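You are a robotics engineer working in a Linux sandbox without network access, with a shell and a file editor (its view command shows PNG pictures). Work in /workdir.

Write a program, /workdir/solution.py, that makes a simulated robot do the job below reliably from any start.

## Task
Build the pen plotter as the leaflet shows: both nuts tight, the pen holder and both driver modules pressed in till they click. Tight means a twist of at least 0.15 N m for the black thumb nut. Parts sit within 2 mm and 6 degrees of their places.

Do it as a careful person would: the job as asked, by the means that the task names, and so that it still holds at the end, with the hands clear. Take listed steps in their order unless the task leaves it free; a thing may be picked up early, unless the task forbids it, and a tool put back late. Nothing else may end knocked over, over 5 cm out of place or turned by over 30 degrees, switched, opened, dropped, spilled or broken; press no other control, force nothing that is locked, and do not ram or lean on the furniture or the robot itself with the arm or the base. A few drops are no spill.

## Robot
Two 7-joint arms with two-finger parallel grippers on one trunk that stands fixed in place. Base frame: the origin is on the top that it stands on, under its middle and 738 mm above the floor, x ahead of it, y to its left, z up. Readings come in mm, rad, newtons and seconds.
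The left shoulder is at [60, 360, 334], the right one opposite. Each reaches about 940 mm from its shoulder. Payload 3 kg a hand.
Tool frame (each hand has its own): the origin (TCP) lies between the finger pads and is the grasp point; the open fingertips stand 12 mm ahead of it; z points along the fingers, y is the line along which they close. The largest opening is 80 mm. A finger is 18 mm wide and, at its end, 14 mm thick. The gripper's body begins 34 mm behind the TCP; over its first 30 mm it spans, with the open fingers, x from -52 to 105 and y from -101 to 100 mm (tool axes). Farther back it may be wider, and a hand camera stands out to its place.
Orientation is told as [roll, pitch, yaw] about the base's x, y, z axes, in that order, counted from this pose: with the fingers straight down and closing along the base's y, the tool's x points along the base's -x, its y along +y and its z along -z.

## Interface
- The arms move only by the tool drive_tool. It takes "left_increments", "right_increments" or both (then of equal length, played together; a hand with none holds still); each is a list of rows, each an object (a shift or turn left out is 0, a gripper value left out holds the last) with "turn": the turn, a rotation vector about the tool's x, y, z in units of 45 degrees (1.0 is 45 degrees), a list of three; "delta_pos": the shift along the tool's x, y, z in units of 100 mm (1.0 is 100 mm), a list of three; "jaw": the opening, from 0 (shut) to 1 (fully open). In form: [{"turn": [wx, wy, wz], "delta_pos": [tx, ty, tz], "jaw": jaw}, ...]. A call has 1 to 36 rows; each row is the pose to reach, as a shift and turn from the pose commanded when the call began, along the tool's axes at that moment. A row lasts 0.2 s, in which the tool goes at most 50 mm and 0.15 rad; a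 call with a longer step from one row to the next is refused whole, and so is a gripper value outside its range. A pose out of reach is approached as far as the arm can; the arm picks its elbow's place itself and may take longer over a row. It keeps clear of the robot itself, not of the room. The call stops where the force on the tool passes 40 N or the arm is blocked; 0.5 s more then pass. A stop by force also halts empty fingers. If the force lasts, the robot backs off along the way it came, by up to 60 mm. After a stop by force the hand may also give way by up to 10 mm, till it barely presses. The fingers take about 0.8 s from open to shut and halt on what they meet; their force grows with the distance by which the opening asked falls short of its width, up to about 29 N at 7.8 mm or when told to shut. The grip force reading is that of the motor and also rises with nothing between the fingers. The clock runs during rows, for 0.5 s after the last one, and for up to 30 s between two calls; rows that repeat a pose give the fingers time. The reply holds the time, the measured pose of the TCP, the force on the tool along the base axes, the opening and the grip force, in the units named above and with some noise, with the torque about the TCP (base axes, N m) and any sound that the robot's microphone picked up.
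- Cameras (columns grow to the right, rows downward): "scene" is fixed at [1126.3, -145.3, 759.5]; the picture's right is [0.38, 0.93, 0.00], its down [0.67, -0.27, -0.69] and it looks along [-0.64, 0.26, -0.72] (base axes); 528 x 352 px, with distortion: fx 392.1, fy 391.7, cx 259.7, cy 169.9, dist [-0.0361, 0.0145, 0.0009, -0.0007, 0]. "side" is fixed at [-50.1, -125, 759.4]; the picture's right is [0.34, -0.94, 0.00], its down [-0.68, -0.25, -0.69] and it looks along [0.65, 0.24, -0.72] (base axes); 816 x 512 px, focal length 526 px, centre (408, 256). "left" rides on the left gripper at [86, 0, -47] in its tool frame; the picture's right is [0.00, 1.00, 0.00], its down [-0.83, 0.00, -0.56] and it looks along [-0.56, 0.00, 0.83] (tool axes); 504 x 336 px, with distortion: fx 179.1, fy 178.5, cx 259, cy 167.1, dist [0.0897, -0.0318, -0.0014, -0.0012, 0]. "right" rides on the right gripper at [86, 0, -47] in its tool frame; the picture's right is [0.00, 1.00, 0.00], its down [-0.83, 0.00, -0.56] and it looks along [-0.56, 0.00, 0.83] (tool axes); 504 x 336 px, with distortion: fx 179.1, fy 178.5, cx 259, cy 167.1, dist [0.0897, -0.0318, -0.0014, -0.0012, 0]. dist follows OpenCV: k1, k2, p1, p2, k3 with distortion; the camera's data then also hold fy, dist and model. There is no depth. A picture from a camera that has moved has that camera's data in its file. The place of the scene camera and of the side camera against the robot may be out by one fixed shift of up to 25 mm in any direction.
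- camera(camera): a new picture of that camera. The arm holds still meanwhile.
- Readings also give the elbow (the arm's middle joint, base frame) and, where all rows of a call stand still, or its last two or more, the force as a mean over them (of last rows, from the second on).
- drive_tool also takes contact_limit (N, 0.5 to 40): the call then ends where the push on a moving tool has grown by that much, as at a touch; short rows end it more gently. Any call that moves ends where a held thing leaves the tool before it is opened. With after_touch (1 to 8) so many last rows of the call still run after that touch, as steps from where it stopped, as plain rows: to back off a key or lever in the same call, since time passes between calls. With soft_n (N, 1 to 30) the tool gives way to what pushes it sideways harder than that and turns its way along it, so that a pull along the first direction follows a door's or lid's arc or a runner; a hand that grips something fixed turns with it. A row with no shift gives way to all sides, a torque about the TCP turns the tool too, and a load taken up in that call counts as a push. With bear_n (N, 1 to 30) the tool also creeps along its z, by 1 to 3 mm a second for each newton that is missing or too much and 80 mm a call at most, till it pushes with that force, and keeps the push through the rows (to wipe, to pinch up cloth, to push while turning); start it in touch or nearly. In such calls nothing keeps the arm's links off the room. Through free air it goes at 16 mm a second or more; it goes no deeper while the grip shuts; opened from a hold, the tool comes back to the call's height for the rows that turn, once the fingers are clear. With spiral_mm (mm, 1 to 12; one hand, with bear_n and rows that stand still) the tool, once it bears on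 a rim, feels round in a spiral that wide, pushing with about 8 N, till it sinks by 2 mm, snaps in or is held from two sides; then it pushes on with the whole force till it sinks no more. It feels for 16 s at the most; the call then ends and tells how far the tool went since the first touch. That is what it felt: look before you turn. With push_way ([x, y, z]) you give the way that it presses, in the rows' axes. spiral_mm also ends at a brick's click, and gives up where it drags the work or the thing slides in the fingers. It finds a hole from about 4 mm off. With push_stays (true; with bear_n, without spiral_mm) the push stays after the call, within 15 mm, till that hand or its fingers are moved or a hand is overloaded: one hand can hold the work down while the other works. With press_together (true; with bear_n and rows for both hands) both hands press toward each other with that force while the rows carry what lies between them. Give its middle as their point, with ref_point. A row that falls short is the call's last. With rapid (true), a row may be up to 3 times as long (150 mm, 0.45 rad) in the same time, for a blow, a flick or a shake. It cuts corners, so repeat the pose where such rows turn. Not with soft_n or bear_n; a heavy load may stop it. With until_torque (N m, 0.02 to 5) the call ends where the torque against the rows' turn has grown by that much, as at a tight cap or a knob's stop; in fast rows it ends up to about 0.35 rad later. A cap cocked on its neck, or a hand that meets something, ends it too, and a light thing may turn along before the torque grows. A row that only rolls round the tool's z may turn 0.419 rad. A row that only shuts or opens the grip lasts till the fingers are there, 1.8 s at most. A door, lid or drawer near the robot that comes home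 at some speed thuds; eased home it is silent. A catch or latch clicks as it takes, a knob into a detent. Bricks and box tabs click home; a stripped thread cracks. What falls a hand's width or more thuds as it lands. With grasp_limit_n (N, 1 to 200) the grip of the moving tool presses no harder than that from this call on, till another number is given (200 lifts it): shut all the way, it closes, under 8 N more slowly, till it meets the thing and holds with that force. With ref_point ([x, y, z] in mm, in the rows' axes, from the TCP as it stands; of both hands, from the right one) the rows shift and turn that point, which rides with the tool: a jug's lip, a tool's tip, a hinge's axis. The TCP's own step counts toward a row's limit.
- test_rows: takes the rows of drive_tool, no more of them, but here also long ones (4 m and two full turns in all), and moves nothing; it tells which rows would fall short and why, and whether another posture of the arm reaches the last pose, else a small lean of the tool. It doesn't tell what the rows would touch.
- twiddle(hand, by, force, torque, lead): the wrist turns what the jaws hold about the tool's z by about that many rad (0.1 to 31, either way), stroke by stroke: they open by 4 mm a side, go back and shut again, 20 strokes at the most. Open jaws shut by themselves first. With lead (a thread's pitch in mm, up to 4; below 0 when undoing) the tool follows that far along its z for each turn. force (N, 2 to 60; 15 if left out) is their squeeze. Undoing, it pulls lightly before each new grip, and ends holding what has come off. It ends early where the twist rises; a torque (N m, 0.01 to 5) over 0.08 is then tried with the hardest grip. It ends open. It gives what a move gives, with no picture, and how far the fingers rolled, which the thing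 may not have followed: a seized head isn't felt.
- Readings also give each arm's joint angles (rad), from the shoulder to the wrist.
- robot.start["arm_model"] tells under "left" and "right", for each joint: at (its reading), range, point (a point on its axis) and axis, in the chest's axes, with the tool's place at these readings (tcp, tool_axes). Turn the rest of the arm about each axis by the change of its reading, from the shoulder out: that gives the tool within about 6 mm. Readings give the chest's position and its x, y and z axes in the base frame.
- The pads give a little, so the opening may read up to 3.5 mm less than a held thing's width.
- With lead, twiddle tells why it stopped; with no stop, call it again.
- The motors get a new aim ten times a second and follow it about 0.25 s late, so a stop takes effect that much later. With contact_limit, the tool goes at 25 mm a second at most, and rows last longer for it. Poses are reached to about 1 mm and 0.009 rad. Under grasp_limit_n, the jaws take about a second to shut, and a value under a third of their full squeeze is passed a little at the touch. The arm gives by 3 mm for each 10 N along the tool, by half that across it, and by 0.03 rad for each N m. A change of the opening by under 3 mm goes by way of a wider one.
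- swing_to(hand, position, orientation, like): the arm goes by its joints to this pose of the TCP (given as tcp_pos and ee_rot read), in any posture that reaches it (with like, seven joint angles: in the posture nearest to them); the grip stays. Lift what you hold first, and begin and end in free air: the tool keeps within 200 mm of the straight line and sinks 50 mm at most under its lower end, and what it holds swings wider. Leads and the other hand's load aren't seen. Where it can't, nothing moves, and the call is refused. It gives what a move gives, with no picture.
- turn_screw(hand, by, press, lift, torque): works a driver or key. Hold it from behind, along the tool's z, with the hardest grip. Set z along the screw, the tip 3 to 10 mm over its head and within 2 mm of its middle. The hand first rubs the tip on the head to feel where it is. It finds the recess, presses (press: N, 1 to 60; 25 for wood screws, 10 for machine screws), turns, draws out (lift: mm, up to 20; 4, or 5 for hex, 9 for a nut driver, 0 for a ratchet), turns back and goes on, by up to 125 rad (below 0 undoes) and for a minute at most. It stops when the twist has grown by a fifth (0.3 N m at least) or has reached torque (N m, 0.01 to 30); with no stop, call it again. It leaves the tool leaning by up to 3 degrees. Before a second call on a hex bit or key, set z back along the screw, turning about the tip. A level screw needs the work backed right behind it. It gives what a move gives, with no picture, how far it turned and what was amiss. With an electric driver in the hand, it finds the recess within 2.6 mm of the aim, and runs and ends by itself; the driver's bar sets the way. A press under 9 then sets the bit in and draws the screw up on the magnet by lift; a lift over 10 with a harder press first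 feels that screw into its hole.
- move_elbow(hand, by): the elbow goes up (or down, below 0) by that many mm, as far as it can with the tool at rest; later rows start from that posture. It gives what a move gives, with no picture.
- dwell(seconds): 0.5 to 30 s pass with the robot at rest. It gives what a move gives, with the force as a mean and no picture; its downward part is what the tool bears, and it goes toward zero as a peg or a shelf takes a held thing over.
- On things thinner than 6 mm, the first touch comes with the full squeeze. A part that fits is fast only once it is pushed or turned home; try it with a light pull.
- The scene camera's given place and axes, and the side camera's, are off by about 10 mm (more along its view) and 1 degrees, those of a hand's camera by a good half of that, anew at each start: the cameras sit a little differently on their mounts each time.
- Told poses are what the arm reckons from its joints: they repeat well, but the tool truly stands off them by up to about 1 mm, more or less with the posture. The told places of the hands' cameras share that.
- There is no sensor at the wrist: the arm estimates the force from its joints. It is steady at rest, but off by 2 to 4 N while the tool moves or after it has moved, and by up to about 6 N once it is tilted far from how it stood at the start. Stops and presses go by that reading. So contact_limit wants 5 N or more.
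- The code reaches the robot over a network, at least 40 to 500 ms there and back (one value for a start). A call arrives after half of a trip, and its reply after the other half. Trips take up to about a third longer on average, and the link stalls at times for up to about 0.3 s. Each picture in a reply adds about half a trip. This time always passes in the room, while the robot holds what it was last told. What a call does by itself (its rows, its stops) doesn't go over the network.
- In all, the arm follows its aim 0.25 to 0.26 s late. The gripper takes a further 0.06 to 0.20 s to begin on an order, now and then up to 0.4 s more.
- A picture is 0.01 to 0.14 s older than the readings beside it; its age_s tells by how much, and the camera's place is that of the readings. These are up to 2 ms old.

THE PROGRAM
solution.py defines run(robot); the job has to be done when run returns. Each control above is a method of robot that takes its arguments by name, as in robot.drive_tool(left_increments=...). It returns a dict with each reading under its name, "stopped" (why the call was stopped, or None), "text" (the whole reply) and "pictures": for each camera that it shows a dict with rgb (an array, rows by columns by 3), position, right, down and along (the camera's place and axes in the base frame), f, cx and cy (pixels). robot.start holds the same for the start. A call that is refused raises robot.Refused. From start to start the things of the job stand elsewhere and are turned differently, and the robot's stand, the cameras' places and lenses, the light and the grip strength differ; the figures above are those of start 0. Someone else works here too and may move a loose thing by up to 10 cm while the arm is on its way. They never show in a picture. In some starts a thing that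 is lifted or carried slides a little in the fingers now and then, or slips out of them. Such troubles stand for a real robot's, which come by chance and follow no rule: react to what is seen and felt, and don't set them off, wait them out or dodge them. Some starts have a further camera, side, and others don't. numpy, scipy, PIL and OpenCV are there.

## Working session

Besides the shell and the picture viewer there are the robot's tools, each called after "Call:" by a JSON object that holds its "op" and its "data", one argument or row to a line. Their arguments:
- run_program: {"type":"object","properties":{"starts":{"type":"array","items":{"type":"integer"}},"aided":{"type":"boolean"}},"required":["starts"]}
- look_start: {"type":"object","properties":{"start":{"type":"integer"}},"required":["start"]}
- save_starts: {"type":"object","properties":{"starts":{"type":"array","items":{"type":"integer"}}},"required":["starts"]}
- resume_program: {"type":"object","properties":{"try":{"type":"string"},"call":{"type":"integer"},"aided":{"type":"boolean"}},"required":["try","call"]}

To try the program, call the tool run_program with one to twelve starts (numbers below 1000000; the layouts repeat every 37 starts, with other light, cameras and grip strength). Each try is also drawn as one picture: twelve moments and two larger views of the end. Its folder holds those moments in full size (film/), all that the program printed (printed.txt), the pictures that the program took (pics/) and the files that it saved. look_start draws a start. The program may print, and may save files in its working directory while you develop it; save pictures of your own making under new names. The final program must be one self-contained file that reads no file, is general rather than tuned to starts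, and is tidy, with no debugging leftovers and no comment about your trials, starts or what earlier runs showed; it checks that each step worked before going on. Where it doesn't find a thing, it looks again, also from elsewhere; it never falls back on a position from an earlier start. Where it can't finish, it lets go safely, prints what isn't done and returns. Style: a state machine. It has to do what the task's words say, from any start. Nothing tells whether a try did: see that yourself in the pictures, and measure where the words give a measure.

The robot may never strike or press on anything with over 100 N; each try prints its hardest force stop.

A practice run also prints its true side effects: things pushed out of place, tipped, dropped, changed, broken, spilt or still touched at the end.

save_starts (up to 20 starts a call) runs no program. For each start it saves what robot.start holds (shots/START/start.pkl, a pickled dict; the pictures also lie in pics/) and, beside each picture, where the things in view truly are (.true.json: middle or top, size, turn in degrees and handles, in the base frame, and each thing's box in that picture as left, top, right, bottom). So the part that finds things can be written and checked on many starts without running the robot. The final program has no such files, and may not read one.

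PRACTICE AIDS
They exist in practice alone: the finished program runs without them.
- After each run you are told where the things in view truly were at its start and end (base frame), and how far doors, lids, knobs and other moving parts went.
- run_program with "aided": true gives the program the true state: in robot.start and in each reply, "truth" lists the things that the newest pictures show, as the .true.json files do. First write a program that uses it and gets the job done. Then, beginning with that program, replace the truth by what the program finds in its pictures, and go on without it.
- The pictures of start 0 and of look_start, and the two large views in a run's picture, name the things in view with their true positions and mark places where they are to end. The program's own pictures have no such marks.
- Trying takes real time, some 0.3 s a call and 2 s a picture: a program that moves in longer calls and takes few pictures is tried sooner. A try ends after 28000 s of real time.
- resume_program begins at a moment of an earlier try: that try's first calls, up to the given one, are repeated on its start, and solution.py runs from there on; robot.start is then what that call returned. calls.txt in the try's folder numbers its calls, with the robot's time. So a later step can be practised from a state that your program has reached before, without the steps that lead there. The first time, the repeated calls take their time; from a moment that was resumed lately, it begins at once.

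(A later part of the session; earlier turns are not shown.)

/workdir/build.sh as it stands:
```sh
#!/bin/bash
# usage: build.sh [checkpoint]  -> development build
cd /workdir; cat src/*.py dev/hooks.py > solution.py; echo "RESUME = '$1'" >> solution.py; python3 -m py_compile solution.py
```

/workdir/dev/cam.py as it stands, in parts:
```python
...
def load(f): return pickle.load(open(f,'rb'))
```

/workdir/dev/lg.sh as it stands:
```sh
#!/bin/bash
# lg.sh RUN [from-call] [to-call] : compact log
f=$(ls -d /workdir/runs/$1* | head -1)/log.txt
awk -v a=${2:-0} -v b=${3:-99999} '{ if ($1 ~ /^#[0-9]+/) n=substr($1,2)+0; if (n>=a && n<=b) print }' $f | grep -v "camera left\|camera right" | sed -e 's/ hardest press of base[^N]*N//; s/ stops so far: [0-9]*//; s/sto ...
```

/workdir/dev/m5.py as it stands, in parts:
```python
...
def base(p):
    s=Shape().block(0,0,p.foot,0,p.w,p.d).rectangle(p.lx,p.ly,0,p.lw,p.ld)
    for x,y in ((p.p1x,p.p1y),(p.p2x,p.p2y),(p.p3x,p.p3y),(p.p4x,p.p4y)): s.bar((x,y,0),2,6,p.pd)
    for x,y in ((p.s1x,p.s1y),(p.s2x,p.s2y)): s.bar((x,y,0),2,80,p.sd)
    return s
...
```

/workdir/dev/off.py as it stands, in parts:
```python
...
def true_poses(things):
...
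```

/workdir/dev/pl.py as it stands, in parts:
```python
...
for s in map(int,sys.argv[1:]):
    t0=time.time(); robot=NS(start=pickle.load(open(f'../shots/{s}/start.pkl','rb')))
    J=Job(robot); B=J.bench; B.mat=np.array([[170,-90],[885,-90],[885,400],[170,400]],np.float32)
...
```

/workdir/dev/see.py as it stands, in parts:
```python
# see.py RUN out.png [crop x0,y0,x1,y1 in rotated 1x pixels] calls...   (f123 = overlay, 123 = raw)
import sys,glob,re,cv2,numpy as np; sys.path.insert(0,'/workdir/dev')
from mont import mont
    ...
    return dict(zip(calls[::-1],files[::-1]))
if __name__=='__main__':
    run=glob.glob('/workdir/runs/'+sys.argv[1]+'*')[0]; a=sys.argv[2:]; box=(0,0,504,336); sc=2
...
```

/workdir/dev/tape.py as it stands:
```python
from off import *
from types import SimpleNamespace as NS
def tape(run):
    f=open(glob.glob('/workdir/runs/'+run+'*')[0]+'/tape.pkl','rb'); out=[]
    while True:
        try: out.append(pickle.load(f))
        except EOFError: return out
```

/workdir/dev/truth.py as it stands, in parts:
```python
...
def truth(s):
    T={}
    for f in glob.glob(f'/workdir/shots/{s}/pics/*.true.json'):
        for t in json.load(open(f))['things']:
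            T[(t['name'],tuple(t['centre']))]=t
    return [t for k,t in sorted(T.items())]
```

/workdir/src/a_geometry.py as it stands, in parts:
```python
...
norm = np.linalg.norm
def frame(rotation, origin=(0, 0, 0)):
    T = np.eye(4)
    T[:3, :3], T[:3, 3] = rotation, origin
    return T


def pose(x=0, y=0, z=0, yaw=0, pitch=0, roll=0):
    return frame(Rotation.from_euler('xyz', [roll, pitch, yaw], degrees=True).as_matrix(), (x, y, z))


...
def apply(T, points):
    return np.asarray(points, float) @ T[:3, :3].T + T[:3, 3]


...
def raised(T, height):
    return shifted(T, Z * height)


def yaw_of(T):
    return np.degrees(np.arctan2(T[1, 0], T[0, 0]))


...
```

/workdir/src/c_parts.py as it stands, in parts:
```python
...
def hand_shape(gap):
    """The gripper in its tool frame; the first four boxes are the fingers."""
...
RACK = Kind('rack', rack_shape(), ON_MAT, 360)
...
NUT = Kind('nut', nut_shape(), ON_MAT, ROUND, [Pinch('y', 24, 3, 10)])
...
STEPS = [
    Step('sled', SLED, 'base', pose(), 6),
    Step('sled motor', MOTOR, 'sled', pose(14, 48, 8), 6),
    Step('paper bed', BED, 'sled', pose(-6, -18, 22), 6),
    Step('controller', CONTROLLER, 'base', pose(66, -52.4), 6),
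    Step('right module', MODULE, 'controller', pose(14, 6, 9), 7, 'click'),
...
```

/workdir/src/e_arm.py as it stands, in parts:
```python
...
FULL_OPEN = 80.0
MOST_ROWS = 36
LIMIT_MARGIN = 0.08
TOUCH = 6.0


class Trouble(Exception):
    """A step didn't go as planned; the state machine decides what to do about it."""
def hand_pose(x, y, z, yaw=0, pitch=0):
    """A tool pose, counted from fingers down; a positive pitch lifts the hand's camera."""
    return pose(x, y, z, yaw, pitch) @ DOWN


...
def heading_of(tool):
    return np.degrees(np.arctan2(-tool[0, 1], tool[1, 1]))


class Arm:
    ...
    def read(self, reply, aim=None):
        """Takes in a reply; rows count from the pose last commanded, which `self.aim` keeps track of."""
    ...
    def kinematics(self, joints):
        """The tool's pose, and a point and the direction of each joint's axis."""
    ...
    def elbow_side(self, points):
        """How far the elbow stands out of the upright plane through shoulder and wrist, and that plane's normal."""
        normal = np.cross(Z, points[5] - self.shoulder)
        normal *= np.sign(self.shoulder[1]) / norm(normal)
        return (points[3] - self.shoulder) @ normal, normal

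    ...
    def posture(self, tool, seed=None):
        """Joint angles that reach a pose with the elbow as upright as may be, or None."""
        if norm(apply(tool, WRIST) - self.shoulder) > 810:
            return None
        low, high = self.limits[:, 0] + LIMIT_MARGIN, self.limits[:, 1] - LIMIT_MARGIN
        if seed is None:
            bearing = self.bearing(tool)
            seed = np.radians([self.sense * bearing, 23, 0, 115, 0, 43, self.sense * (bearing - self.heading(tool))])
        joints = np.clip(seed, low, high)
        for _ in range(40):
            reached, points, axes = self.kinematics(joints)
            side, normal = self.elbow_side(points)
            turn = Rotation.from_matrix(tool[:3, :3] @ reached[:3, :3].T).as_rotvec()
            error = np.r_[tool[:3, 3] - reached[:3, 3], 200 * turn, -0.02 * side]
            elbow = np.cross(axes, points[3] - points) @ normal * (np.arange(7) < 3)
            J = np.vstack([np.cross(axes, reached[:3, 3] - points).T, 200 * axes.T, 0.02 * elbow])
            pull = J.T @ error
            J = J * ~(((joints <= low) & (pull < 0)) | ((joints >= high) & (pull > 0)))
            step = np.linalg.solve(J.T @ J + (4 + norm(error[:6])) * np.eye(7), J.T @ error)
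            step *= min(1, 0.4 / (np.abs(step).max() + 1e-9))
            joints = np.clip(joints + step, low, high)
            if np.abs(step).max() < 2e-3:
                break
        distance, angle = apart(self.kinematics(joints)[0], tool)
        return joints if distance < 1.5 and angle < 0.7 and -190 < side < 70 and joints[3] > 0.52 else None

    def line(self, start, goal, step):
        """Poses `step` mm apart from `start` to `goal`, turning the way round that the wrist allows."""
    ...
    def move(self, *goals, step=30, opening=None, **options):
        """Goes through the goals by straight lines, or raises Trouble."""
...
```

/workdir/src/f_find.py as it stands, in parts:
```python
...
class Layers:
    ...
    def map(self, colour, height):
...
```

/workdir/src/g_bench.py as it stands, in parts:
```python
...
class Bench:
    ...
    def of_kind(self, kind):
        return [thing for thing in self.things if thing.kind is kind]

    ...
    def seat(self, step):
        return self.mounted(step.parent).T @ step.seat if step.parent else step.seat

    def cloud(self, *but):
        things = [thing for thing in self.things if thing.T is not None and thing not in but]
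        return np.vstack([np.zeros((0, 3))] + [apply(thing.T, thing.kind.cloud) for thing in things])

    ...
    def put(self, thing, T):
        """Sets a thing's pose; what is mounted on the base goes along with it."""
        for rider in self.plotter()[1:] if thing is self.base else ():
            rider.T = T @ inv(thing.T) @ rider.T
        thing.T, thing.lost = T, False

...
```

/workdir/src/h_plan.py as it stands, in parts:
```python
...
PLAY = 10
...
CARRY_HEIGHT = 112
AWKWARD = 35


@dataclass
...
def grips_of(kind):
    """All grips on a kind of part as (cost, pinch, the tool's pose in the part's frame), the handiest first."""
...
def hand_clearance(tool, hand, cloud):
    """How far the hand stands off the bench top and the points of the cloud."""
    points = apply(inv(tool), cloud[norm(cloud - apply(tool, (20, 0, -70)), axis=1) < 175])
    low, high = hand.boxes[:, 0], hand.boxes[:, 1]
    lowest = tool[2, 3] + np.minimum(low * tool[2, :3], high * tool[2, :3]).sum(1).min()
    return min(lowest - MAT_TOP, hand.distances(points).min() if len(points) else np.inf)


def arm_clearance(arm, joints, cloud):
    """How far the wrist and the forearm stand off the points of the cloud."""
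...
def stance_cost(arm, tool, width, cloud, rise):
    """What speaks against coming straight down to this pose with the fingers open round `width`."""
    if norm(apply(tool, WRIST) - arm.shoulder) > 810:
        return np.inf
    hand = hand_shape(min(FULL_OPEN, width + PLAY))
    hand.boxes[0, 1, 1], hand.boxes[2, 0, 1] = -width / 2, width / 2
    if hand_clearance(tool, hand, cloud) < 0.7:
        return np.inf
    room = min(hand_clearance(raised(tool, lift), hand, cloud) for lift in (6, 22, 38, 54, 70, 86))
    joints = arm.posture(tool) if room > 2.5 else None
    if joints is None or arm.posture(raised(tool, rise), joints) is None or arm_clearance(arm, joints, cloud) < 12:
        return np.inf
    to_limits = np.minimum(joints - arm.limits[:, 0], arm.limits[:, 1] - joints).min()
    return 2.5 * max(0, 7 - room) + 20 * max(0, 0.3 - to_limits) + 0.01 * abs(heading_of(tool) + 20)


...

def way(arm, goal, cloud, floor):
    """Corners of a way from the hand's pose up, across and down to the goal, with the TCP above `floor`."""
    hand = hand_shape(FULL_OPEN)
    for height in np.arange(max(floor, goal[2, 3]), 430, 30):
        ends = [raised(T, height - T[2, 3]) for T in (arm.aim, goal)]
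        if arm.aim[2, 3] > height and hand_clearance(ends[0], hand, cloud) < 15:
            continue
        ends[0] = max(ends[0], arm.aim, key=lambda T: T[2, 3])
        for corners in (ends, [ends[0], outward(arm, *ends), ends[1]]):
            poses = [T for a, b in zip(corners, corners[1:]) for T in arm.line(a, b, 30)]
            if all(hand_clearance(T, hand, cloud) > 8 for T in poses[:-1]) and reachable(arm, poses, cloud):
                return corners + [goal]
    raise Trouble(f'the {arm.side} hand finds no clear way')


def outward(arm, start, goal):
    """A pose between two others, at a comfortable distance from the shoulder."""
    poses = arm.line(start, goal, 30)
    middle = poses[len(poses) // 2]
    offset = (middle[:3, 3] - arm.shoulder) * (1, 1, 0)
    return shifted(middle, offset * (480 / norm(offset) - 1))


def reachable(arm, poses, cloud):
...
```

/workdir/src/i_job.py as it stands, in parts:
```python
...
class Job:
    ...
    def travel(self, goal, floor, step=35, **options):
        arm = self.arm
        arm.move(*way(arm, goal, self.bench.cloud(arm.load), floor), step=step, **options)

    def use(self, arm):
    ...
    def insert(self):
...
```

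View /workdir/runs/013_start1/film.png

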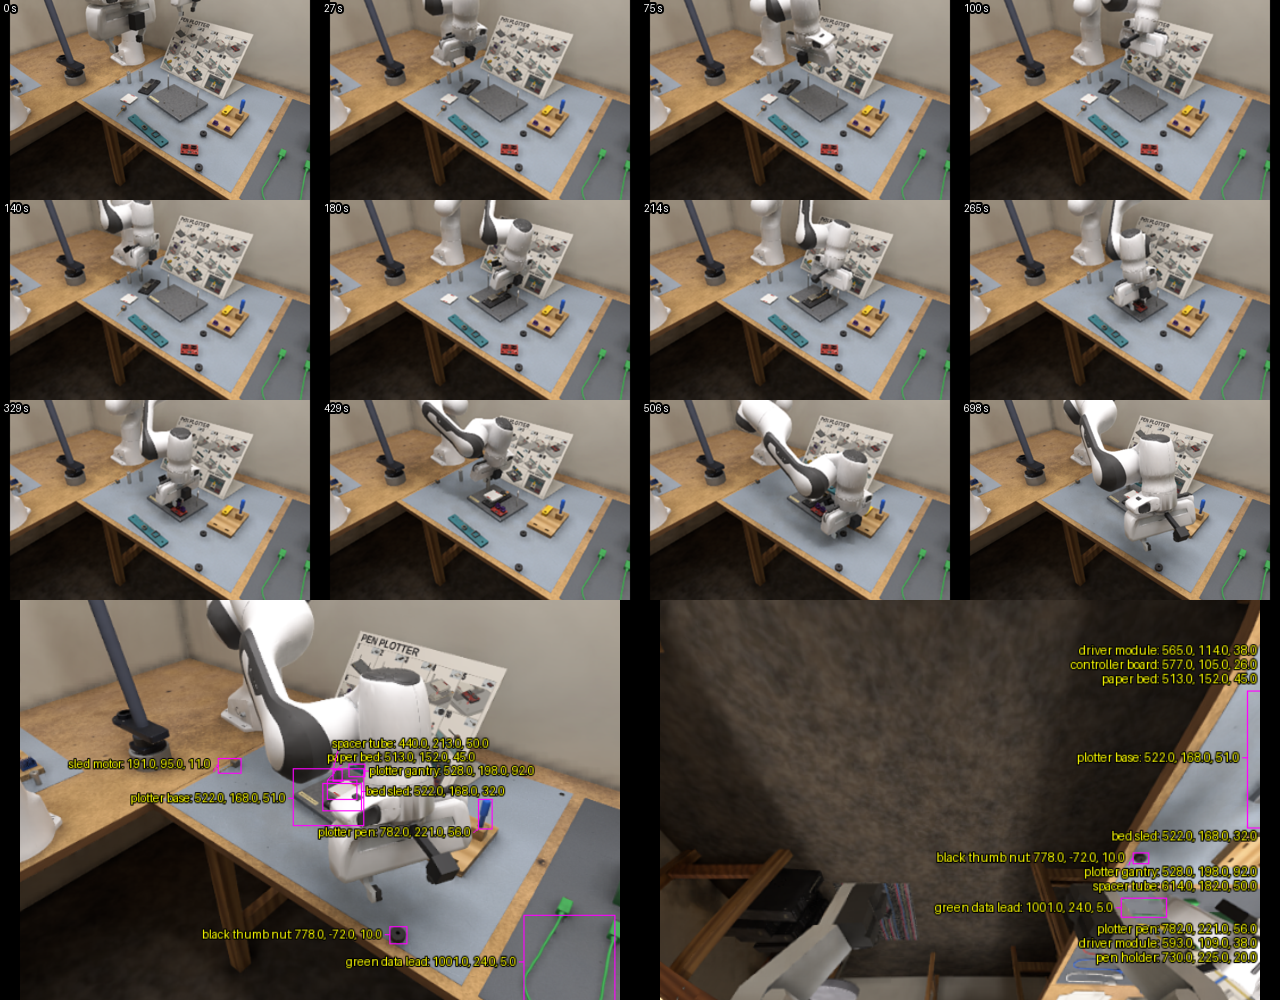

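```bash
cd /workdir; cat > dev/ed.py <<'E'
def sub(p,a,b):
    p='/workdir/src/'+p; s=open(p).read(); assert s.count(a)==1,(p,s.count(a),a); open(p,'w').write(s.replace(a,b))
E
cat > /tmp/e.py <<'E'
import sys; sys.path.insert(0,'/workdir/dev')
from ed import sub
sub('e_arm.py',"""        return joints if distance < 1.5 and angle < 0.7 and -190 < side < 70 and joints[3] > 0.52 else None
""","""        tucked_in = abs(side) < 30 and points[3, 1] / self.shoulder[1] < ELBOW_OUT
        return joints if distance < 1.5 and angle < 0.7 and tucked_in and 0.52 < joints[3] < 2.88 else None

    def lift_elbow(self):
        \"\"\"Brings the elbow back to the upright posture that the plans count on, if it has drifted.\"\"\"
        if abs(self.elbow_side(self.kinematics(self.joints)[1])[0]) > 50 and self.posture(self.tool) is not None:
            self.read(self.robot.move_elbow(hand=self.side, by=200))
""")
sub('e_arm.py',"LIMIT_MARGIN = 0.08\n","LIMIT_MARGIN = 0.08\nELBOW_OUT = 1.17\n")
sub('i_job.py',"""        arm = self.arm
        arm.move(*way(""","""        arm = self.arm
        arm.lift_elbow()
        arm.move(*way(""")
s=open('/workdir/src/h_plan.py').read()
s=s[:s.index('def way(')]+'''def way(arm, goal, cloud, floor):
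    """Corners of a way from the hand's pose up, across and down to the goal, with the TCP above `floor`."""
    hand = hand_shape(FULL_OPEN)
    hub = (HUB[0], HUB[1] * np.sign(arm.shoulder[1]))
    for height in np.arange(floor, 430, 30):
        first, last = (raised(T, max(0, height - T[2, 3])) for T in (arm.aim, goal))
        middle = max(height, min(first[2, 3], last[2, 3]))
        for turns in ([], [outward(arm, first, last)], [frame(T[:3, :3], (*hub, middle)) for T in (first, last)]):
            corners = [first, *turns, last]
            poses = [T for a, b in zip(corners, corners[1:]) for T in arm.line(a, b, 30)]
            if all(hand_clearance(T, hand, cloud) > 8 for T in poses[:-1]) and reachable(arm, poses, cloud):
                return corners + [goal]
    raise Trouble(f'the {arm.side} hand finds no clear way')


'''+s[s.index('def outward('):]
s=s.replace("AWKWARD = 35\n","AWKWARD = 35\nHUB = (480, 70)\n").replace("0.01 * abs(heading_of(tool) + 20)","0.02 * abs(heading_of(tool) + 20)")
open('/workdir/src/h_plan.py','w').write(s)
E
python3 /tmp/e.py; ls runs/013_start1/ck | tail -4; ./build.sh /workdir/runs/013_start1/ck/274_choose.pkl; tail -3 runs/013_start1/calls.txt
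```

```text
264_screw.pkl
271_release.pkl
274_approach.pkl
274_choose.pkl
273 690.2 s drive_tool
274 690.4 s camera
275 697.5 s drive_tool
```

Call:
{"op": "resume_program", "data": {
  "try": "013_start1",
  "call": 274,
  "aided": true
}}

```text
start 1: the program ran to its end; ended at 1050 s after 123 calls; force stops 0; side effects: pressed on wally- with the arm or base; picture: runs/014_start1/film.png
truly, at the start (base frame, mm): plotter base middle [522.0, 168.0, 51.0], turned -10.0 degrees; bed sled middle [344.0, 190.0, 16.0], turned 12.0 degrees; paper bed middle [342.0, 53.0, 7.0], turned 6.0 degrees; plotter gantry middle [537.0, -44.0, 12.0], turned -10.0 degrees; sled motor middle [384.0, -35.0, 11.0], turned 17.0 degrees; spacer tube middle [238.0, 156.0, 34.0], turned -7.0 degrees; sled motor middle [191.0, 95.0, 11.0], turned 4.0 degrees; spacer tube middle [269.0, 209.0, 34.0], turned -35.0 degrees; controller board middle [714.0, -26.0, 10.0], turned 33.0 degrees; plotter pen middle [782.0, 221.0, 56.0], turned -2.0 degrees; black thumb nut middle [714.0, 65.0, 10.0], turned 19.0 degrees; black thumb nut middle [778.0, -72.0, 10.0], turned -1.0 degrees; driver module middle [727.0, 131.0, 22.0], turned -2.0 degrees; driver module middle [775.0, 129.0, 22.0], turned -2.0 degrees; pen holder middle [730.0, 225.0, 20.0], turned -2.0 degrees; pen plotter leaflet middle [480.0, 438.0, 135.0], turned -9.0 degrees
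truly, at the end (base frame, mm): plotter base middle [520.0, 167.0, 51.0], turned -10.0 degrees; bed sled middle [520.0, 168.0, 32.0], turned -10.0 degrees; paper bed middle [512.0, 151.0, 45.0], turned -10.0 degrees; plotter gantry middle [526.0, 196.0, 92.0], turned -10.0 degrees; sled motor middle [538.0, 188.0, 35.0], turned -10.0 degrees; spacer tube middle [438.0, 212.0, 50.0], turned 8.0 degrees; sled motor middle [548.0, 198.0, 101.0], turned -101.0 degrees; spacer tube middle [612.0, 181.0, 50.0], turned -22.0 degrees; controller board middle [576.0, 105.0, 26.0], turned -10.0 degrees; plotter pen middle [511.0, 150.0, 99.0], turned 7.0 degrees; black thumb nut middle [439.0, 212.0, 99.0], turned -10.0 degrees; black thumb nut middle [612.0, 181.0, 99.0], turned -28.0 degrees; driver module middle [563.0, 113.0, 38.0], turned -10.0 degrees; driver module middle [591.0, 108.0, 38.0], turned -10.0 degrees; pen holder middle [514.0, 168.0, 103.0], turned -11.0 degrees; pen plotter leaflet middle [480.0, 438.0, 135.0], turned -9.0 degrees
finish: the left hand did not arrive: stopped in row 10 (left hand): the arm was blocked (forearm on something outside); the commanded pose is now the measured one
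finish: the left hand did not arrive: stopped in row 5 (left hand): the arm was blocked (forearm on something outside); the commanded pose is now the measured one
finish: the left hand did not arrive: stopped in row 4 (left hand): the arm was blocked (forearm on something outside); the commanded pose is now the measured one
```

```bash
cd /workdir; dev/lg.sh 014 | cut -c1-260 | grep -v "TRUE\|plotter\|check" | awk '/^==|^plan|TROUBLE|twiddle|elbow|heard|left [0-9-]|pushed|clicked|seated| on |load|SLID|blocked/' | grep -v "^== \(grasp\|carry\|align\|insert\|release\|choose\)"; dev/lg.sh 014 385 | cut -c1-200 | grep "#"
```

```text
plan 11 left nut stopover y [-2.39 0. 17.35] heading -0 pitch -18 turns 345 355 [740. -40. 2.]
== approach stopover
 #275 t=693 move_elbow hand=left by=200 [440. 212.8 137.4] [0. 0.3 -114.1] F [2.3 1.5 -0.4] gap 34.0 left hand out of reach, approached as far as the arm can: row 1
 load 0.64 [-0.22 0.08 -0.88 0.04 0.58 0.] change [0. 0. -0. -0. 0. -0.]
 #285 t=709 move_elbow hand=left by=200 [776.7 -70.4 31.1] [0. -18. -14.9] F [1. 2.8 -0.1] gap 22.8 left hand out of reach, approached as far as the arm can: row 1
 load 0.79 [0.06 0.09 -1.01 0.02 0.72 0.] change [0.28 0.01 -0.13 -0.02 0.14 0.]
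 left -0.0 [0.17 -0.55]
plan 0 left nut right nut y [0. 0. 15.] heading -0 pitch 0 turns 355 355 [614.66 181.76 92.]
== approach right nut
 #292 t=721 move_elbow hand=left by=200 [737.9 -39.4 47.] [0.1 -18.1 -14.9] F [0.9 2.6 -0.6] gap 34.0 left hand out of reach, approached as far as the arm can: row 1
 load 0.62 [-0.49 0.06 0. -0.04 1.76 -0.] change [-0. -0. 0. 0. -0. 0.]
 load 0.64 [-0.15 0.09 0.08 -0.02 0.88 -0.] change [0.34 0.03 0.09 0.02 -0.87 -0.]
 load 0.71 [-0.08 0.07 -0.09 -0.03 1.54 -0.] change [0.41 0.01 -0.09 0.01 -0.22 -0.]
 left 6.0 [0.15 -0.17]
 pushed 5.9 [0.25 -0.17]
== screw right nut
 #310 t=808 twiddle hand=left by=25 lead=1.0 torque=0.25 [614.5 182.5 111.] [-0.2 0.5 164.5] F [-0.1 1.1 -0.3] gap 37.0 fingers rolled: 18.85 strokes: 7
 twiddle 3.7 [0.45 0.23]
 #312 t=868 twiddle hand=left by=25 lead=1.0 torque=0.25 [613.6 182.2 109.4] [-0.1 0.6 163.7] F [0.5 1.1 -0.5] gap 36.0 fingers rolled: 15.708 strokes: 6
 twiddle 2.1 [-0.45 -0.07]
 #314 t=906 twiddle hand=left by=25 lead=1.0 torque=0.25 [612. 181. 110.6] [0.5 0.4 -93.6] F [1.6 1.5 -0.5] gap 37.0 fingers rolled: 4.294 strokes: 4 stopped: it turns too hard, or the strokes slip, at about 0.24 N m
 twiddle 3.3 [-2.05 -1.27]
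 seated 0.80 1.00 [-0.22 0.04 -0.19 0. -0. 0.]
plan 16 left motor gantry motor x [0. -6.1 22.45] heading -90 pitch 26 turns 0 0 [572.79 192.98 92.]
== approach gantry motor
 #319 t=912 move_elbow hand=left by=200 [612.5 180.9 140.5] [0.6 0.4 -93.7] F [2. 1. -0.9] gap 34.0 left hand out of reach, approached as far as the arm can: row 1
 load 0.87 [0.71 0.25 -0.04 -0.05 0.75 0.48] change [0. 0. 0. -0. 0. 0.]
 #329 t=927 move_elbow hand=left by=200 [190.5 114. 36.2] [0.1 26. -86.] F [1.3 1.9 -1.5] gap 17.2 left hand out of reach, approached as far as the arm can: row 1
 load 0.86 [0.95 0.22 -0.24 -0.07 2.63 0.64] change [0.25 -0.02 -0.18 -0.02 1.88 0.16]
 load 0.84 [1.08 0.21 -0.34 -0.01 2.31 0.49] change [0.38 -0.04 -0.29 0.03 1.56 0.01]
 left 5.2 [0.06 -0.69]
 pushed 4.4 [-0.34 -0.39]
 seated 0.96 1.00 [0.13 0.4 0.46 -0. -0. 0.07]
plan 12 left holder pen holder y [-2.71 0. 26.35] heading -0 pitch -18 turns 0 0 [514.38 168.66 92.]
== approach pen holder
 load 0.88 [0.34 -0.07 -0.7 0.02 -0.22 0.16] change [-0. -0. 0. -0. 0. 0.]
 #351 t=970 move_elbow hand=left by=200 [727.1 226.3 52.8] [0. -18. -1.6] F [0. 1.4 0.5] gap 59.7 left hand out of reach, approached as far as the arm can: row 1
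 load 0.93 [0.01 0.12 -0.53 -0.02 -0.65 0.12] change [-0.34 0.2 0.17 -0.04 -0.43 -0.04]
 load 0.88 [0.1 0.01 -0.59 -0.03 -0.43 0.08] change [-0.24 0.08 0.11 -0.05 -0.21 -0.08]
 left 4.7 [0.32 -1.16]
== click pen holder
 #358 t=984 left=10 bear_n=25  [511.8 168.1 116.2] [0.1 -18.4 -10.] F [-1.5 -0.8 24.4] gap 60.1 heard: snap
 clicked -2.2
 seated 0.88 0.98 [-0.21 -0.65 -0.24 0. 0. -2.8]
plan 0 left pen pen y [0. 0. 82.] heading -0 pitch 0 turns 345 355 [510.82 150.39 53.]
== approach pen
 #363 t=991 move_elbow hand=left by=200 [511.7 168.5 146.7] [0.1 -18.3 -10.2] F [-0.8 0.8 -0.1] gap 70.0 left hand out of reach, approached as far as the arm can: row 1
 load 0.96 [-0.09 -0.03 0.45 0.16 -1.16 -0.] change [0. 0. 0. -0. 0. 0.]
 #373 t=1006 move_elbow hand=left by=200 [782.4 221.5 133.7] [0. 0. -14.9] F [0.6 0.5 -0.6] gap 14.2 left hand out of reach, approached as far as the arm can: row 1
 load 0.89 [-0.03 -0. 0.44 0.19 -1.97 -0.] change [0.07 0.02 -0.01 0.02 -0.81 -0.]
 load 0.93 [0.07 -0.02 0.66 0.09 -3.06 0.] change [0.17 0.01 0.22 -0.07 -1.91 -0.]
 left 54.0 [-0.19 0.32]
 on -1.2 [0.01 0.32]
 seated 0.35 0.79 [0.01 -0.49 0. 0. -0. -0.04]
== finish pen
 #384 t=1026 move_elbow hand=left by=200 [511.9 150.5 162.6] [-0.3 -0.3 -15.] F [0.7 1.9 0.] gap 25.1 left hand out of reach, approached as far as the arm can: row 1
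 #385 t=1030 left=15 [483.5 270.5 342.3] [0.3 -0.5 -9.1] F [0.2 2.1 0.1] gap 25.1 the left forearm leant on something, up to 67 N stopped in row 10 (left hand): the arm was blocked (forearm on something outside); the commanded pose is now the measured one
TROUBLE the left hand did not arrive: stopped in row 10 (left hand): the arm was blocked (forearm on something outside); the commanded pose is now the measured one
== recover pen
== finish pen
 #388 t=1033 move_elbow hand=left by=200 [483.5 270.4 342.1] [0.3 -0.4 -9.1] F [-0.4 1.5 -0.4] gap 25.1 left hand out of reach, approached as far as the arm can: row 1
 #389 t=1036 left=8 [466.2 353.2 370.7] [0.2 -0.3 -4.5] F [0.2 0.9 -1.1] gap 25.1 the left forearm leant on something, up to 117 N stopped in row 5 (left hand): the arm was blocked (forearm on something outside); the commanded pose is now the measured one
TROUBLE the left hand did not arrive: stopped in row 5 (left hand): the arm was blocked (forearm on something outside); the commanded pose is now the measured one
== recover pen
== finish pen
 #392 t=1040 move_elbow hand=left by=200 [466.3 353.1 370.7] [0.2 -0.3 -4.5] F [-0.4 1.9 -0.7] gap 25.1 left hand out of reach, approached as far as the arm can: row 1
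 #393 t=1045 left=6 [457.4 393.7 381.8] [0.7 0.1 -2.4] F [0.7 1.8 -0.3] gap 25.1 the left forearm leant on something, up to 158 N stopped in row 4 (left hand): the arm was blocked (forearm on something outside); the commanded pose is now the measured one
TROUBLE the left hand did not arrive: stopped in row 4 (left hand): the arm was blocked (forearm on something outside); the commanded pose is now the measured one
== recover pen
== finish pen
 #396 t=1048 move_elbow hand=left by=200 [457.4 393.9 381.9] [0.7 0.1 -2.4] F [0.1 2.2 0.4] gap 25.1 left hand out of reach, approached as far as the arm can: row 1
 #385 t=1030 left=15 [483.5 270.5 342.3] [0.3 -0.5 -9.1] F [0.2 2.1 0.1] gap 25.1 the left forearm leant on something, up to 67 N stopped in row 10 (left hand): the arm was blocked (forearm on somethi
 #386 t=1031 left=1 [483.5 270.5 342.2] [0.3 -0.5 -9.1] F [0.4 1.6 -0.3] gap 25.1
 #387 t=1032 left=2 [483.5 270.4 342.2] [0.3 -0.5 -9.1] F [0.3 2. -0.7] gap 25.1
 #388 t=1033 move_elbow hand=left by=200 [483.5 270.4 342.1] [0.3 -0.4 -9.1] F [-0.4 1.5 -0.4] gap 25.1 left hand out of reach, approached as far as the arm can: row 1
 #389 t=1036 left=8 [466.2 353.2 370.7] [0.2 -0.3 -4.5] F [0.2 0.9 -1.1] gap 25.1 the left forearm leant on something, up to 117 N stopped in row 5 (left hand): the arm was blocked (forearm on somethi
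 #390 t=1037 left=1 [466.3 353.1 370.7] [0.2 -0.3 -4.5] F [0.9 0.8 -1.1] gap 25.1
 #391 t=1038 left=2 [466.3 353.1 370.7] [0.2 -0.3 -4.5] F [1. 1. -1.] gap 25.1
 #392 t=1040 move_elbow hand=left by=200 [466.3 353.1 370.7] [0.2 -0.3 -4.5] F [-0.4 1.9 -0.7] gap 25.1 left hand out of reach, approached as far as the arm can: row 1
 #393 t=1045 left=6 [457.4 393.7 381.8] [0.7 0.1 -2.4] F [0.7 1.8 -0.3] gap 25.1 the left forearm leant on something, up to 158 N stopped in row 4 (left hand): the arm was blocked (forearm on somethin
 #394 t=1046 left=1 [457.3 393.7 381.9] [0.7 0.1 -2.4] F [1.1 1.1 0.1] gap 25.1
 #395 t=1047 left=2 [457.3 393.7 381.9] [0.7 0.1 -2.4] F [0.8 0.7 -0.2] gap 25.1
 #396 t=1048 move_elbow hand=left by=200 [457.4 393.9 381.9] [0.7 0.1 -2.4] F [0.1 2.2 0.4] gap 25.1 left hand out of reach, approached as far as the arm can: row 1
 #397 t=1050 left=5 [450.2 430.1 399.9] [0.1 0. 0.2] F [1.5 1.6 0.1] gap 25.1
```

View /workdir/runs/014_start1/film.png

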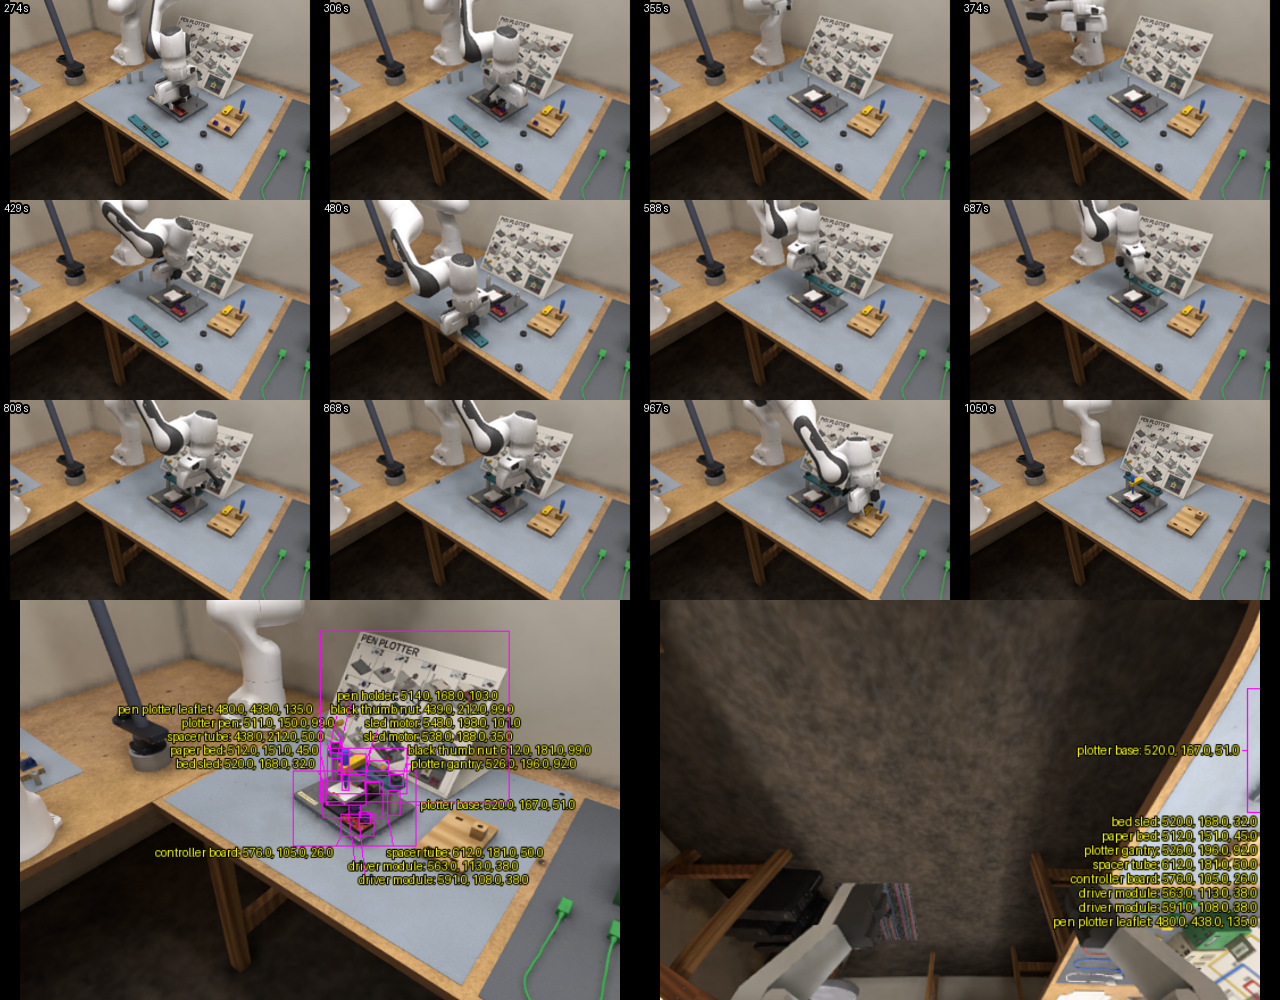

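```bash
cd /workdir/dev; cat > j1.py <<'E'
from tape import *
T=tape(sys.argv[1]); off=int(sys.argv[2]); robot=NS(start=pickle.load(open('../shots/1/start.pkl','rb'))); A=Arm(robot,'left')
for n,(name,kw,rep) in enumerate(T):
    if name in('move_elbow','twiddle','swing_to') or name=='drive_tool' and len(kw.get('left_increments',[]))>7 and 'contact_limit' not in kw and 'bear_n' not in kw:
        A.read(rep); p=A.posture(A.tool); pts=A.kinematics(A.joints)[1]
        print(n+off,name[:5],A.tool[:3,3].round(),'%.0f'%heading_of(A.tool),A.joints,np.round(rep['left_elbow']),'side %.0f'%A.elbow_side(pts)[0], None if p is None else A.kinematics(p)[1][3].round())
E
python3 j1.py 014 274 | sed 's/  */ /g'
```

```text
275 move_ [440. 213. 137.] -114 [-1.01 -0.13 1.43 2.7 0.27 0.47 -1.81] [114. 292. 649.] side -39 [130. 333. 652.]
276 drive [776. -72. 126.] -15 [-2.11 -1.31 2.18 0.96 0.99 0.95 -0.02] [281. 123. 370.] side -70 [329. 193. 415.]
285 move_ [777. -70. 31.] -15 [-2.35 -1.33 2.68 0.88 0.47 0.72 0.16] [315. 155. 338.] side -32 [338. 189. 349.]
286 drive [738. -40. 35.] -15 [-2.14 -1.19 2.51 1.28 0.79 0.61 -0.07] [272. 118. 391.] side -79 [330. 199. 423.]
292 move_ [738. -39. 47.] -15 [-2.28 -1.07 2.73 1.33 0.46 0.53 0.08] [290. 144. 419.] side -53 [328. 200. 432.]
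293 drive [740. -41. 124.] -15 [-2.28 -1.18 2.46 0.9 0.67 1.24 0.05] [306. 154. 394.] side -44 [333. 199. 414.]
302 drive [615. 182. 132.] -15 [-1.92 -0.65 2.2 2.05 0.74 0.82 -0.43] [202. 168. 557.] side -124 [248. 300. 594.]
310 twidd [614. 182. 111.] 164 [-2.04 -0.61 2.35 2.07 0.66 0.72 -3.54] [217. 184. 560.] side -105 [257. 297. 587.]
312 twidd [614. 182. 109.] 164 [-2.01 -0.63 2.31 2.07 0.7 0.73 -3.58] [214. 176. 556.] side -112 [257. 296. 586.]
314 twidd [612. 181. 111.] -94 [-1.8 -0.83 2.07 2.04 0.97 0.89 -1.93] [190. 124. 518.] side -164 [256. 296. 587.]
319 move_ [612. 181. 140.] -94 [-2.48 -0.39 2.8 2.11 0.19 0.66 -1.45] [229. 265. 597.] side -33 [241. 301. 599.]
320 drive [189. 115. 127.] -87 [-1.3 0.18 2.43 2.81 -0.34 0.93 -0.09] [111. 342. 656.] side 38 [ 76. 326. 658.]
329 move_ [190. 114. 36.] -86 [-1.22 -0.27 2.45 2.79 0.09 0.58 -0.36] [ 58. 205. 621.] side -56 [121. 229. 627.]
330 drive [567. 193. 136.] 169 [-2.61 -0.27 2.82 2.51 -0.65 -0.1 -2.42] [211. 301. 618.] side -25 [223. 333. 616.]
341 drive [699. 220. 130.] -35 [-2.28 -0.67 2.44 1.89 0.79 0.69 -0.92] [260. 208. 543.] side -93 [284. 313. 567.]
342 drive [728. 225. 126.] -2 [-2.18 -0.79 2.35 1.86 0.91 0.53 -0.39] [260. 177. 516.] side -115 [295. 313. 556.]
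351 move_ [727. 226. 53.] -2 [-2.52 -0.79 2.75 1.86 0.65 0.28 -0.25] [304. 222. 501.] side -64 [327. 310. 515.]
352 drive [511. 169. 145.] -10 [-1.69 -0.23 2.22 2.6 0.55 0.13 -0.14] [140. 248. 630.] side -56 [172. 318. 638.]
363 move_ [512. 168. 147.] -10 [-1.9 -0.17 2.37 2.62 0.2 0.09 0.12] [151. 274. 636.] side -36 [171. 319. 638.]
364 drive [783. 221. 130.] -15 [-2.43 -0.99 2.38 1.33 0.71 1.09 -0.4 ] [322. 209. 458.] side -86 [341. 306. 491.]
372 drive [782. 221. 134.] -15 [-2.39 -1.02 2.31 1.33 0.77 1.12 -0.43] [319. 201. 453.] side -94 [340. 306. 493.]
373 move_ [782. 222. 134.] -15 [-2.59 -0.88 2.63 1.36 0.46 1.02 -0.3 ] [328. 241. 479.] side -57 [340. 306. 493.]
374 drive [510. 151. 214.] -15 [-1.41 -0.07 1.84 2.38 0.11 0.74 0.1 ] [131. 302. 648.] side -21 [141. 323. 648.]
384 move_ [512. 150. 163.] -15 [-1.8 -0.2 2.25 2.4 0.28 0.62 -0.03] [149. 263. 633.] side -46 [170. 309. 637.]
385 drive [484. 270. 342.] -9 [-2.09 0.51 2.38 2.41 -0.39 1.13 0.36] [ 59. 476. 639.] side 115 [ 27. 367. 659.]
388 move_ [484. 270. 342.] -9 [-2.49 0.39 2.73 2.42 -0.18 1.08 0.2 ] [ 40. 417. 655.] side 53 [ 27. 367. 659.]
389 drive [466. 353. 371.] -4 [-2.44 0.57 2.54 2.43 -0.34 1.22 0.23] [ 4. 470. 636.] side 113 [ -8. 361. 653.]
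392 move_ [466. 353. 371.] -4 [-2.55 0.54 2.64 2.44 -0.27 1.19 0.17] [ 0. 449. 642.] side 92 [ -8. 361. 653.]
396 move_ [457. 394. 382.] -2 [-2.62 0.57 2.63 2.42 -0.3 1.24 0.13] [-16. 450. 639.] side 101 [-17. 354. 651.]
```

```bash
cd /workdir/dev; cat > p2.py <<'E'
from tape import *
def setup(s,upto):
    robot=NS(start=pickle.load(open(f'../shots/{s}/start.pkl','rb')))
    J=Job(robot); B=J.bench; B.mat=np.array([[170,-90],[885,-90],[885,400],[170,400]],np.float32)
    for k,T in true_poses(truth(s)):
        t=next(t for t in B.things if t.kind.name==k and t.T is None); B.put(t,T)
    for step in STEPS:
        if step.name==upto: return J,B,step
        part=min((t for t in B.of_kind(step.kind) if not t.step),key=lambda t:norm(t.middle-J.left.shoulder)); part.T=B.seat(step); part.step=step
def why(B,arm,part,tool,width):
    hand=hand_shape(min(80,width+PLAY)); hand.boxes[0, 1, 1], hand.boxes[2, 0, 1] = -width / 2, width / 2
    c=min((hand_clearance(raised(tool,l),hand,apply(t.T,t.kind.cloud))-(0.7 if l==0 else 2.5),t.kind.name[:4]) for t in B.things if t is not part for l in (0,6,22,38,54,70,86))
    j=arm.posture(tool); j2=arm.posture(raised(tool,max(40,112-part.T[2,3])))
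    if c[0]<0: return '%s%.0f'%(c[1],c[0])
    if j is None: return 'IK'
    if j2 is None: return 'IKup'
    return 'arm' if arm_clearance(arm,j,B.cloud(part))<12 else 'ok'
if __name__=='__main__':
  for s in map(int,sys.argv[2:]):
    J,B,step=setup(s,sys.argv[1]); part=next(t for t in B.of_kind(step.kind) if not t.step)
    print(s,'part',part.T[:3,3],'%.0f'%yaw_of(part.T),'base',B.base.T[:2,3],'%.0f'%yaw_of(B.base.T))
    rows={}
    for c,p,g in grips_of(step.kind):
        k=(p.across,round(heading_of(g)),round((g[:3,3]-g[:3,2]*(g[2,3]-p.height)/g[2,2])[0 if p.across=='y' else 1]))
        rows.setdefault(k,[]).append((round(np.degrees(np.arcsin(g[2,0]))),why(B,J.left,part,part.T@g,p.width),why(B,J.left,part,B.seat(step)@g,p.width)))
    for k,v in rows.items():
        if any('ok' in x for x in v): print('  ',k,' '.join('%d:%s/%s'%x for x in sorted(v) if 'ok' in x))
E
python3 p2.py "pen holder" 8 17 22 ; python3 p2.py gantry 21 26; python3 - <<'E'
import pickle,numpy as np
print(np.array([pickle.load(open(f'/workdir/shots/{s}/start.pkl','rb'))['left_tcp_pos'] for s in range(37)]).round().astype(int).T)
E
```

```text
8 part [714. 178.   8.] 1 base [551. 176.] 4
   ('x', 90, 14) 0:nut-15/ok 10:nut-17/ok 18:nut-19/ok 26:nut-18/ok 34:gant-15/ok 42:gant-15/ok
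   ('x', -90, 14) -26:nut-18/ok -18:nut-19/ok -10:nut-17/ok 0:nut-15/ok 10:pen-15/ok 18:pen-15/ok 26:pen-15/ok 34:pen-15/ok 42:pen-9/ok
   ('y', 0, 0) -26:nut-11/ok -18:gant-1/ok -10:pen-1/ok
   ('y', 180, 0) 10:pen-4/ok 18:gant-4/ok 26:nut-11/ok
   ('x', 90, 0) 0:pen-15/ok 10:nut-17/ok 18:nut-19/ok 26:nut-22/ok 34:nut-22/ok 42:spac-15/ok
   ('x', -90, 0) -26:nut-22/ok -18:nut-19/ok -10:nut-17/ok 0:pen-15/ok 10:pen-15/ok 18:pen-15/ok 26:pen-10/ok 34:pen-5/ok 42:rack-4/ok
   ('x', 90, 20) 0:nut-15/ok 10:nut-17/ok 18:nut-17/ok 26:nut-15/ok 34:nut-15/ok 42:gant-15/ok
   ('x', -90, 20) -26:nut-15/ok -18:nut-17/ok -10:nut-17/ok 0:nut-15/ok 10:gant-15/ok 18:pen-15/ok 26:pen-15/ok 34:pen-15/ok 42:pen-13/ok
17 part [738. 181.   8.] 7 base [561. 154.] -4
   ('x', 90, 14) -10:nut-16/ok 0:nut-15/ok 10:gant-15/ok 18:gant-15/ok 26:gant-12/ok 34:gant-6/ok 42:leaf-7/ok
   ('x', -90, 14) -26:leaf-14/ok -18:gant-15/ok -10:gant-15/ok 0:nut-15/ok 10:nut-16/ok 18:pen-15/ok 26:pen-15/ok 34:gant-14/ok 42:gant-11/ok
   ('y', 0, 0) -26:gant-15/ok -18:gant-15/ok -10:gant-15/ok
   ('y', 180, 0) 10:pen-4/ok 18:nut-6/ok 26:gant-13/ok
   ('x', 90, 0) 0:nut-15/ok 10:nut-16/ok 18:nut-15/ok 26:nut-15/ok 34:gant-14/ok 42:gant-11/ok
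   ('x', -90, 0) -26:nut-15/ok -18:nut-15/ok -10:nut-16/ok 0:nut-15/ok 10:pen-15/ok 18:gant-15/ok 26:gant-12/ok 34:gant-6/ok 42:rack-4/ok
   ('x', 90, 20) -10:nut-17/ok 0:nut-15/ok 10:gant-15/ok 18:gant-14/ok 26:gant-7/ok 34:gant-3/ok 42:leaf-9/ok
   ('x', -90, 20) -26:leaf-13/ok -18:gant-14/ok -10:gant-15/ok 0:nut-15/ok 10:nut-17/ok 18:nut-16/ok 26:pen-15/ok 34:pen-15/ok 42:gant-15/ok
22 part [696. 184.   8.] 20 base [518. 145.] 2
   ('x', 90, 14) 0:nut-15/ok 10:nut-16/ok 18:nut-16/ok 26:gant-15/ok 34:gant-15/ok 42:gant-14/ok
   ('x', -90, 14) -26:gant-15/ok -18:nut-16/ok -10:nut-16/ok 0:nut-15/ok 10:pen-15/ok 18:pen-15/ok 26:pen-15/ok 34:pen-14/ok 42:pen-8/ok
   ('y', 0, 0) -26:gant-6/ok -18:gant-8/ok -10:gant-9/ok
   ('y', 180, 0) 10:pen-4/ok 18:pen-3/ok 26:gant-9/ok
   ('x', 90, 0) 0:pen-15/ok 10:nut-17/ok 18:nut-19/ok 26:nut-19/ok 34:nut-15/ok 42:gant-15/ok
   ('x', -90, 0) -26:nut-19/ok -18:nut-19/ok -10:nut-17/ok 0:pen-15/ok 10:pen-15/ok 18:pen-15/ok 26:pen-9/ok 34:pen-4/ok 42:rack-4/ok
   ('x', 90, 20) 0:nut-15/ok 10:nut-15/ok 18:nut-15/ok 26:gant-15/ok 34:gant-14/ok 42:gant-11/ok
   ('x', -90, 20) -26:gant-15/ok -18:nut-15/ok -10:nut-15/ok 0:nut-15/ok 10:gant-15/ok 18:pen-15/ok 26:pen-15/ok 34:pen-15/ok 42:pen-12/ok
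21 part [537.  -1.   2.] -5 base [530. 129.] 1
   ('y', 0, 2) -26:bed-8/ok -18:bed-5/ok -10:bed-3/ok 0:bed-0/ok 10:modu-1/ok 18:modu-4/ok 26:modu-7/ok 34:modu-10/ok 42:modu-11/ok
   ('y', 180, 2) -26:modu-7/ok -18:modu-4/ok -10:modu-1/ok 0:bed-0/ok 10:bed-3/ok 18:bed-5/ok 26:bed-8/ok 34:bed-11/ok
   ('y', 0, -8) -26:bed-8/ok -18:bed-5/ok -10:bed-3/ok 0:bed-0/ok 10:bed-1/ok 18:bed-1/ok 26:modu-6/ok 34:modu-10/ok 42:modu-14/ok
   ('y', 180, -8) -26:modu-6/ok -18:bed-1/ok -10:bed-1/ok 0:bed-0/ok 10:bed-3/ok 18:bed-5/ok 26:bed-8/ok 34:bed-11/ok
   ('y', 0, 12) -26:bed-7/ok -18:bed-5/ok -10:bed-3/ok 0:bed-0/ok 10:modu-2/ok 18:modu-4/ok 26:modu-6/ok 34:modu-6/ok
   ('y', 180, 12) -26:modu-6/ok -18:modu-4/ok -10:modu-2/ok 0:bed-0/ok 10:bed-3/ok 18:bed-5/ok 26:bed-7/ok 34:bed-11/ok
26 part [518.  -6.   2.] 0 base [525. 127.] -6
   ('y', 0, 2) -18:bed-5/ok -10:bed-2/ok 0:bed-0/ok 10:bed-2/ok 18:bed-3/ok 26:bed-3/ok 34:modu-8/ok 42:modu-14/ok
   ('y', 180, 2) -26:bed-3/ok -18:bed-3/ok -10:bed-2/ok 0:bed-0/ok 10:bed-2/ok 18:bed-5/ok 34:bed-7/ok
   ('y', 0, -8) -18:bed-3/ok -10:bed-2/ok 0:bed-0/ok 10:bed-3/ok 18:bed-5/ok 26:bed-7/ok 34:bed-7/ok 42:modu-9/ok
   ('y', 180, -8) -26:bed-7/ok -18:bed-5/ok -10:bed-3/ok 0:bed-0/ok 10:bed-2/ok 18:bed-3/ok 34:bed-1/ok
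   ('y', 0, 12) -18:bed-5/ok -10:bed-3/ok 0:bed-0/ok 10:bed-0/ok 18:modu-3/ok 26:modu-7/ok 34:modu-10/ok
   ('y', 180, 12) -26:modu-7/ok -18:modu-3/ok -10:bed-0/ok 0:bed-0/ok 10:bed-3/ok 18:bed-5/ok 34:bed-11/ok
[[530 425 431 460 523 477 546 544 541 546 531 537 481 461 513 489 542 544
  544 473 527 443 566 458 479 518 572 558 616 455 480 490 435 526 454 527
  506]
 [456 365 302 319 369 473 387 394 359 431 335 350 432 267 434 270 342 394
  364 364 446 343 405 374 343 273 394 385 323 351 386 272 283 392 356 417
  408]
 [295 340 344 299 277 332 367 319 296 374 345 354 320 342 280 364 339 292
  281 372 337 336 282 337 349 381 373 332 308 315 278 348 332 359 375 301
  298]]
```

```bash
cd /workdir/dev; cat > p3.py <<'E'
from p2 import *
for s in map(int,sys.argv[1:]):
    J,B,step=setup(s,'right nut'); part=next(t for t in B.of_kind(NUT) if not t.step)
    print(s,part.T[:2,3],[round(norm((part.T[:3,3]-a.shoulder)[:2])) for a in (J.left,J.right)], 'rack',B.of_kind(RACK)[0].T[:2,3])
    for arm in (J.left,J.right):
        for pitch in (26,34,42,50,-26,-34):
            a=np.radians(pitch); h=3+12*np.cos(a)+9.5*abs(np.sin(a)); g=hand_pose(0,0,10,0,pitch)@pose(z=(10-h)/np.cos(a))
            r=[(t,why(B,arm,part,pose(*part.T[:3,3],t)@g,24)) for t in range(0,360,15)]
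            r=[x for x in r if x[1]!='IK']
            print('  ',arm.side,pitch,' '.join('%d:%s'%x for x in r if x[1] in('ok','IKup','arm')), len(r))
E
python3 p3.py 18 34 27
```

```text
18 [906. 130.] [877, 978] rack [718.63 161.66]
   left 26  24
   left 34  24
   left 42  24
   left 50  24
   left -26  24
   left -34  24
   right 26  24
   right 34  24
   right 42  24
   right 50  24
   right -26  24
   right -34  24
34 [897.  76.] [884, 944] rack [788.25 180.1 ]
   left 26  24
   left 34  24
   left 42  24
   left 50  24
   left -26  24
   left -34  24
   right 26  24
   right 34  24
   right 42  24
   right 50  24
   right -26  24
   right -34  24
27 [872. -31.] [901, 876] rack [731.54 153.42]
   left 26  0
   left 34  0
   left 42  0
   left 50  0
   left -26  0
   left -34  24
   right 26  0
   right 34 180:ok 195:ok 210:ok 225:IKup 4
   right 42 165:ok 180:ok 195:ok 210:ok 4
   right 50 165:ok 180:ok 195:ok 210:ok 240:ok 5
   right -26  0
   right -34  24
```

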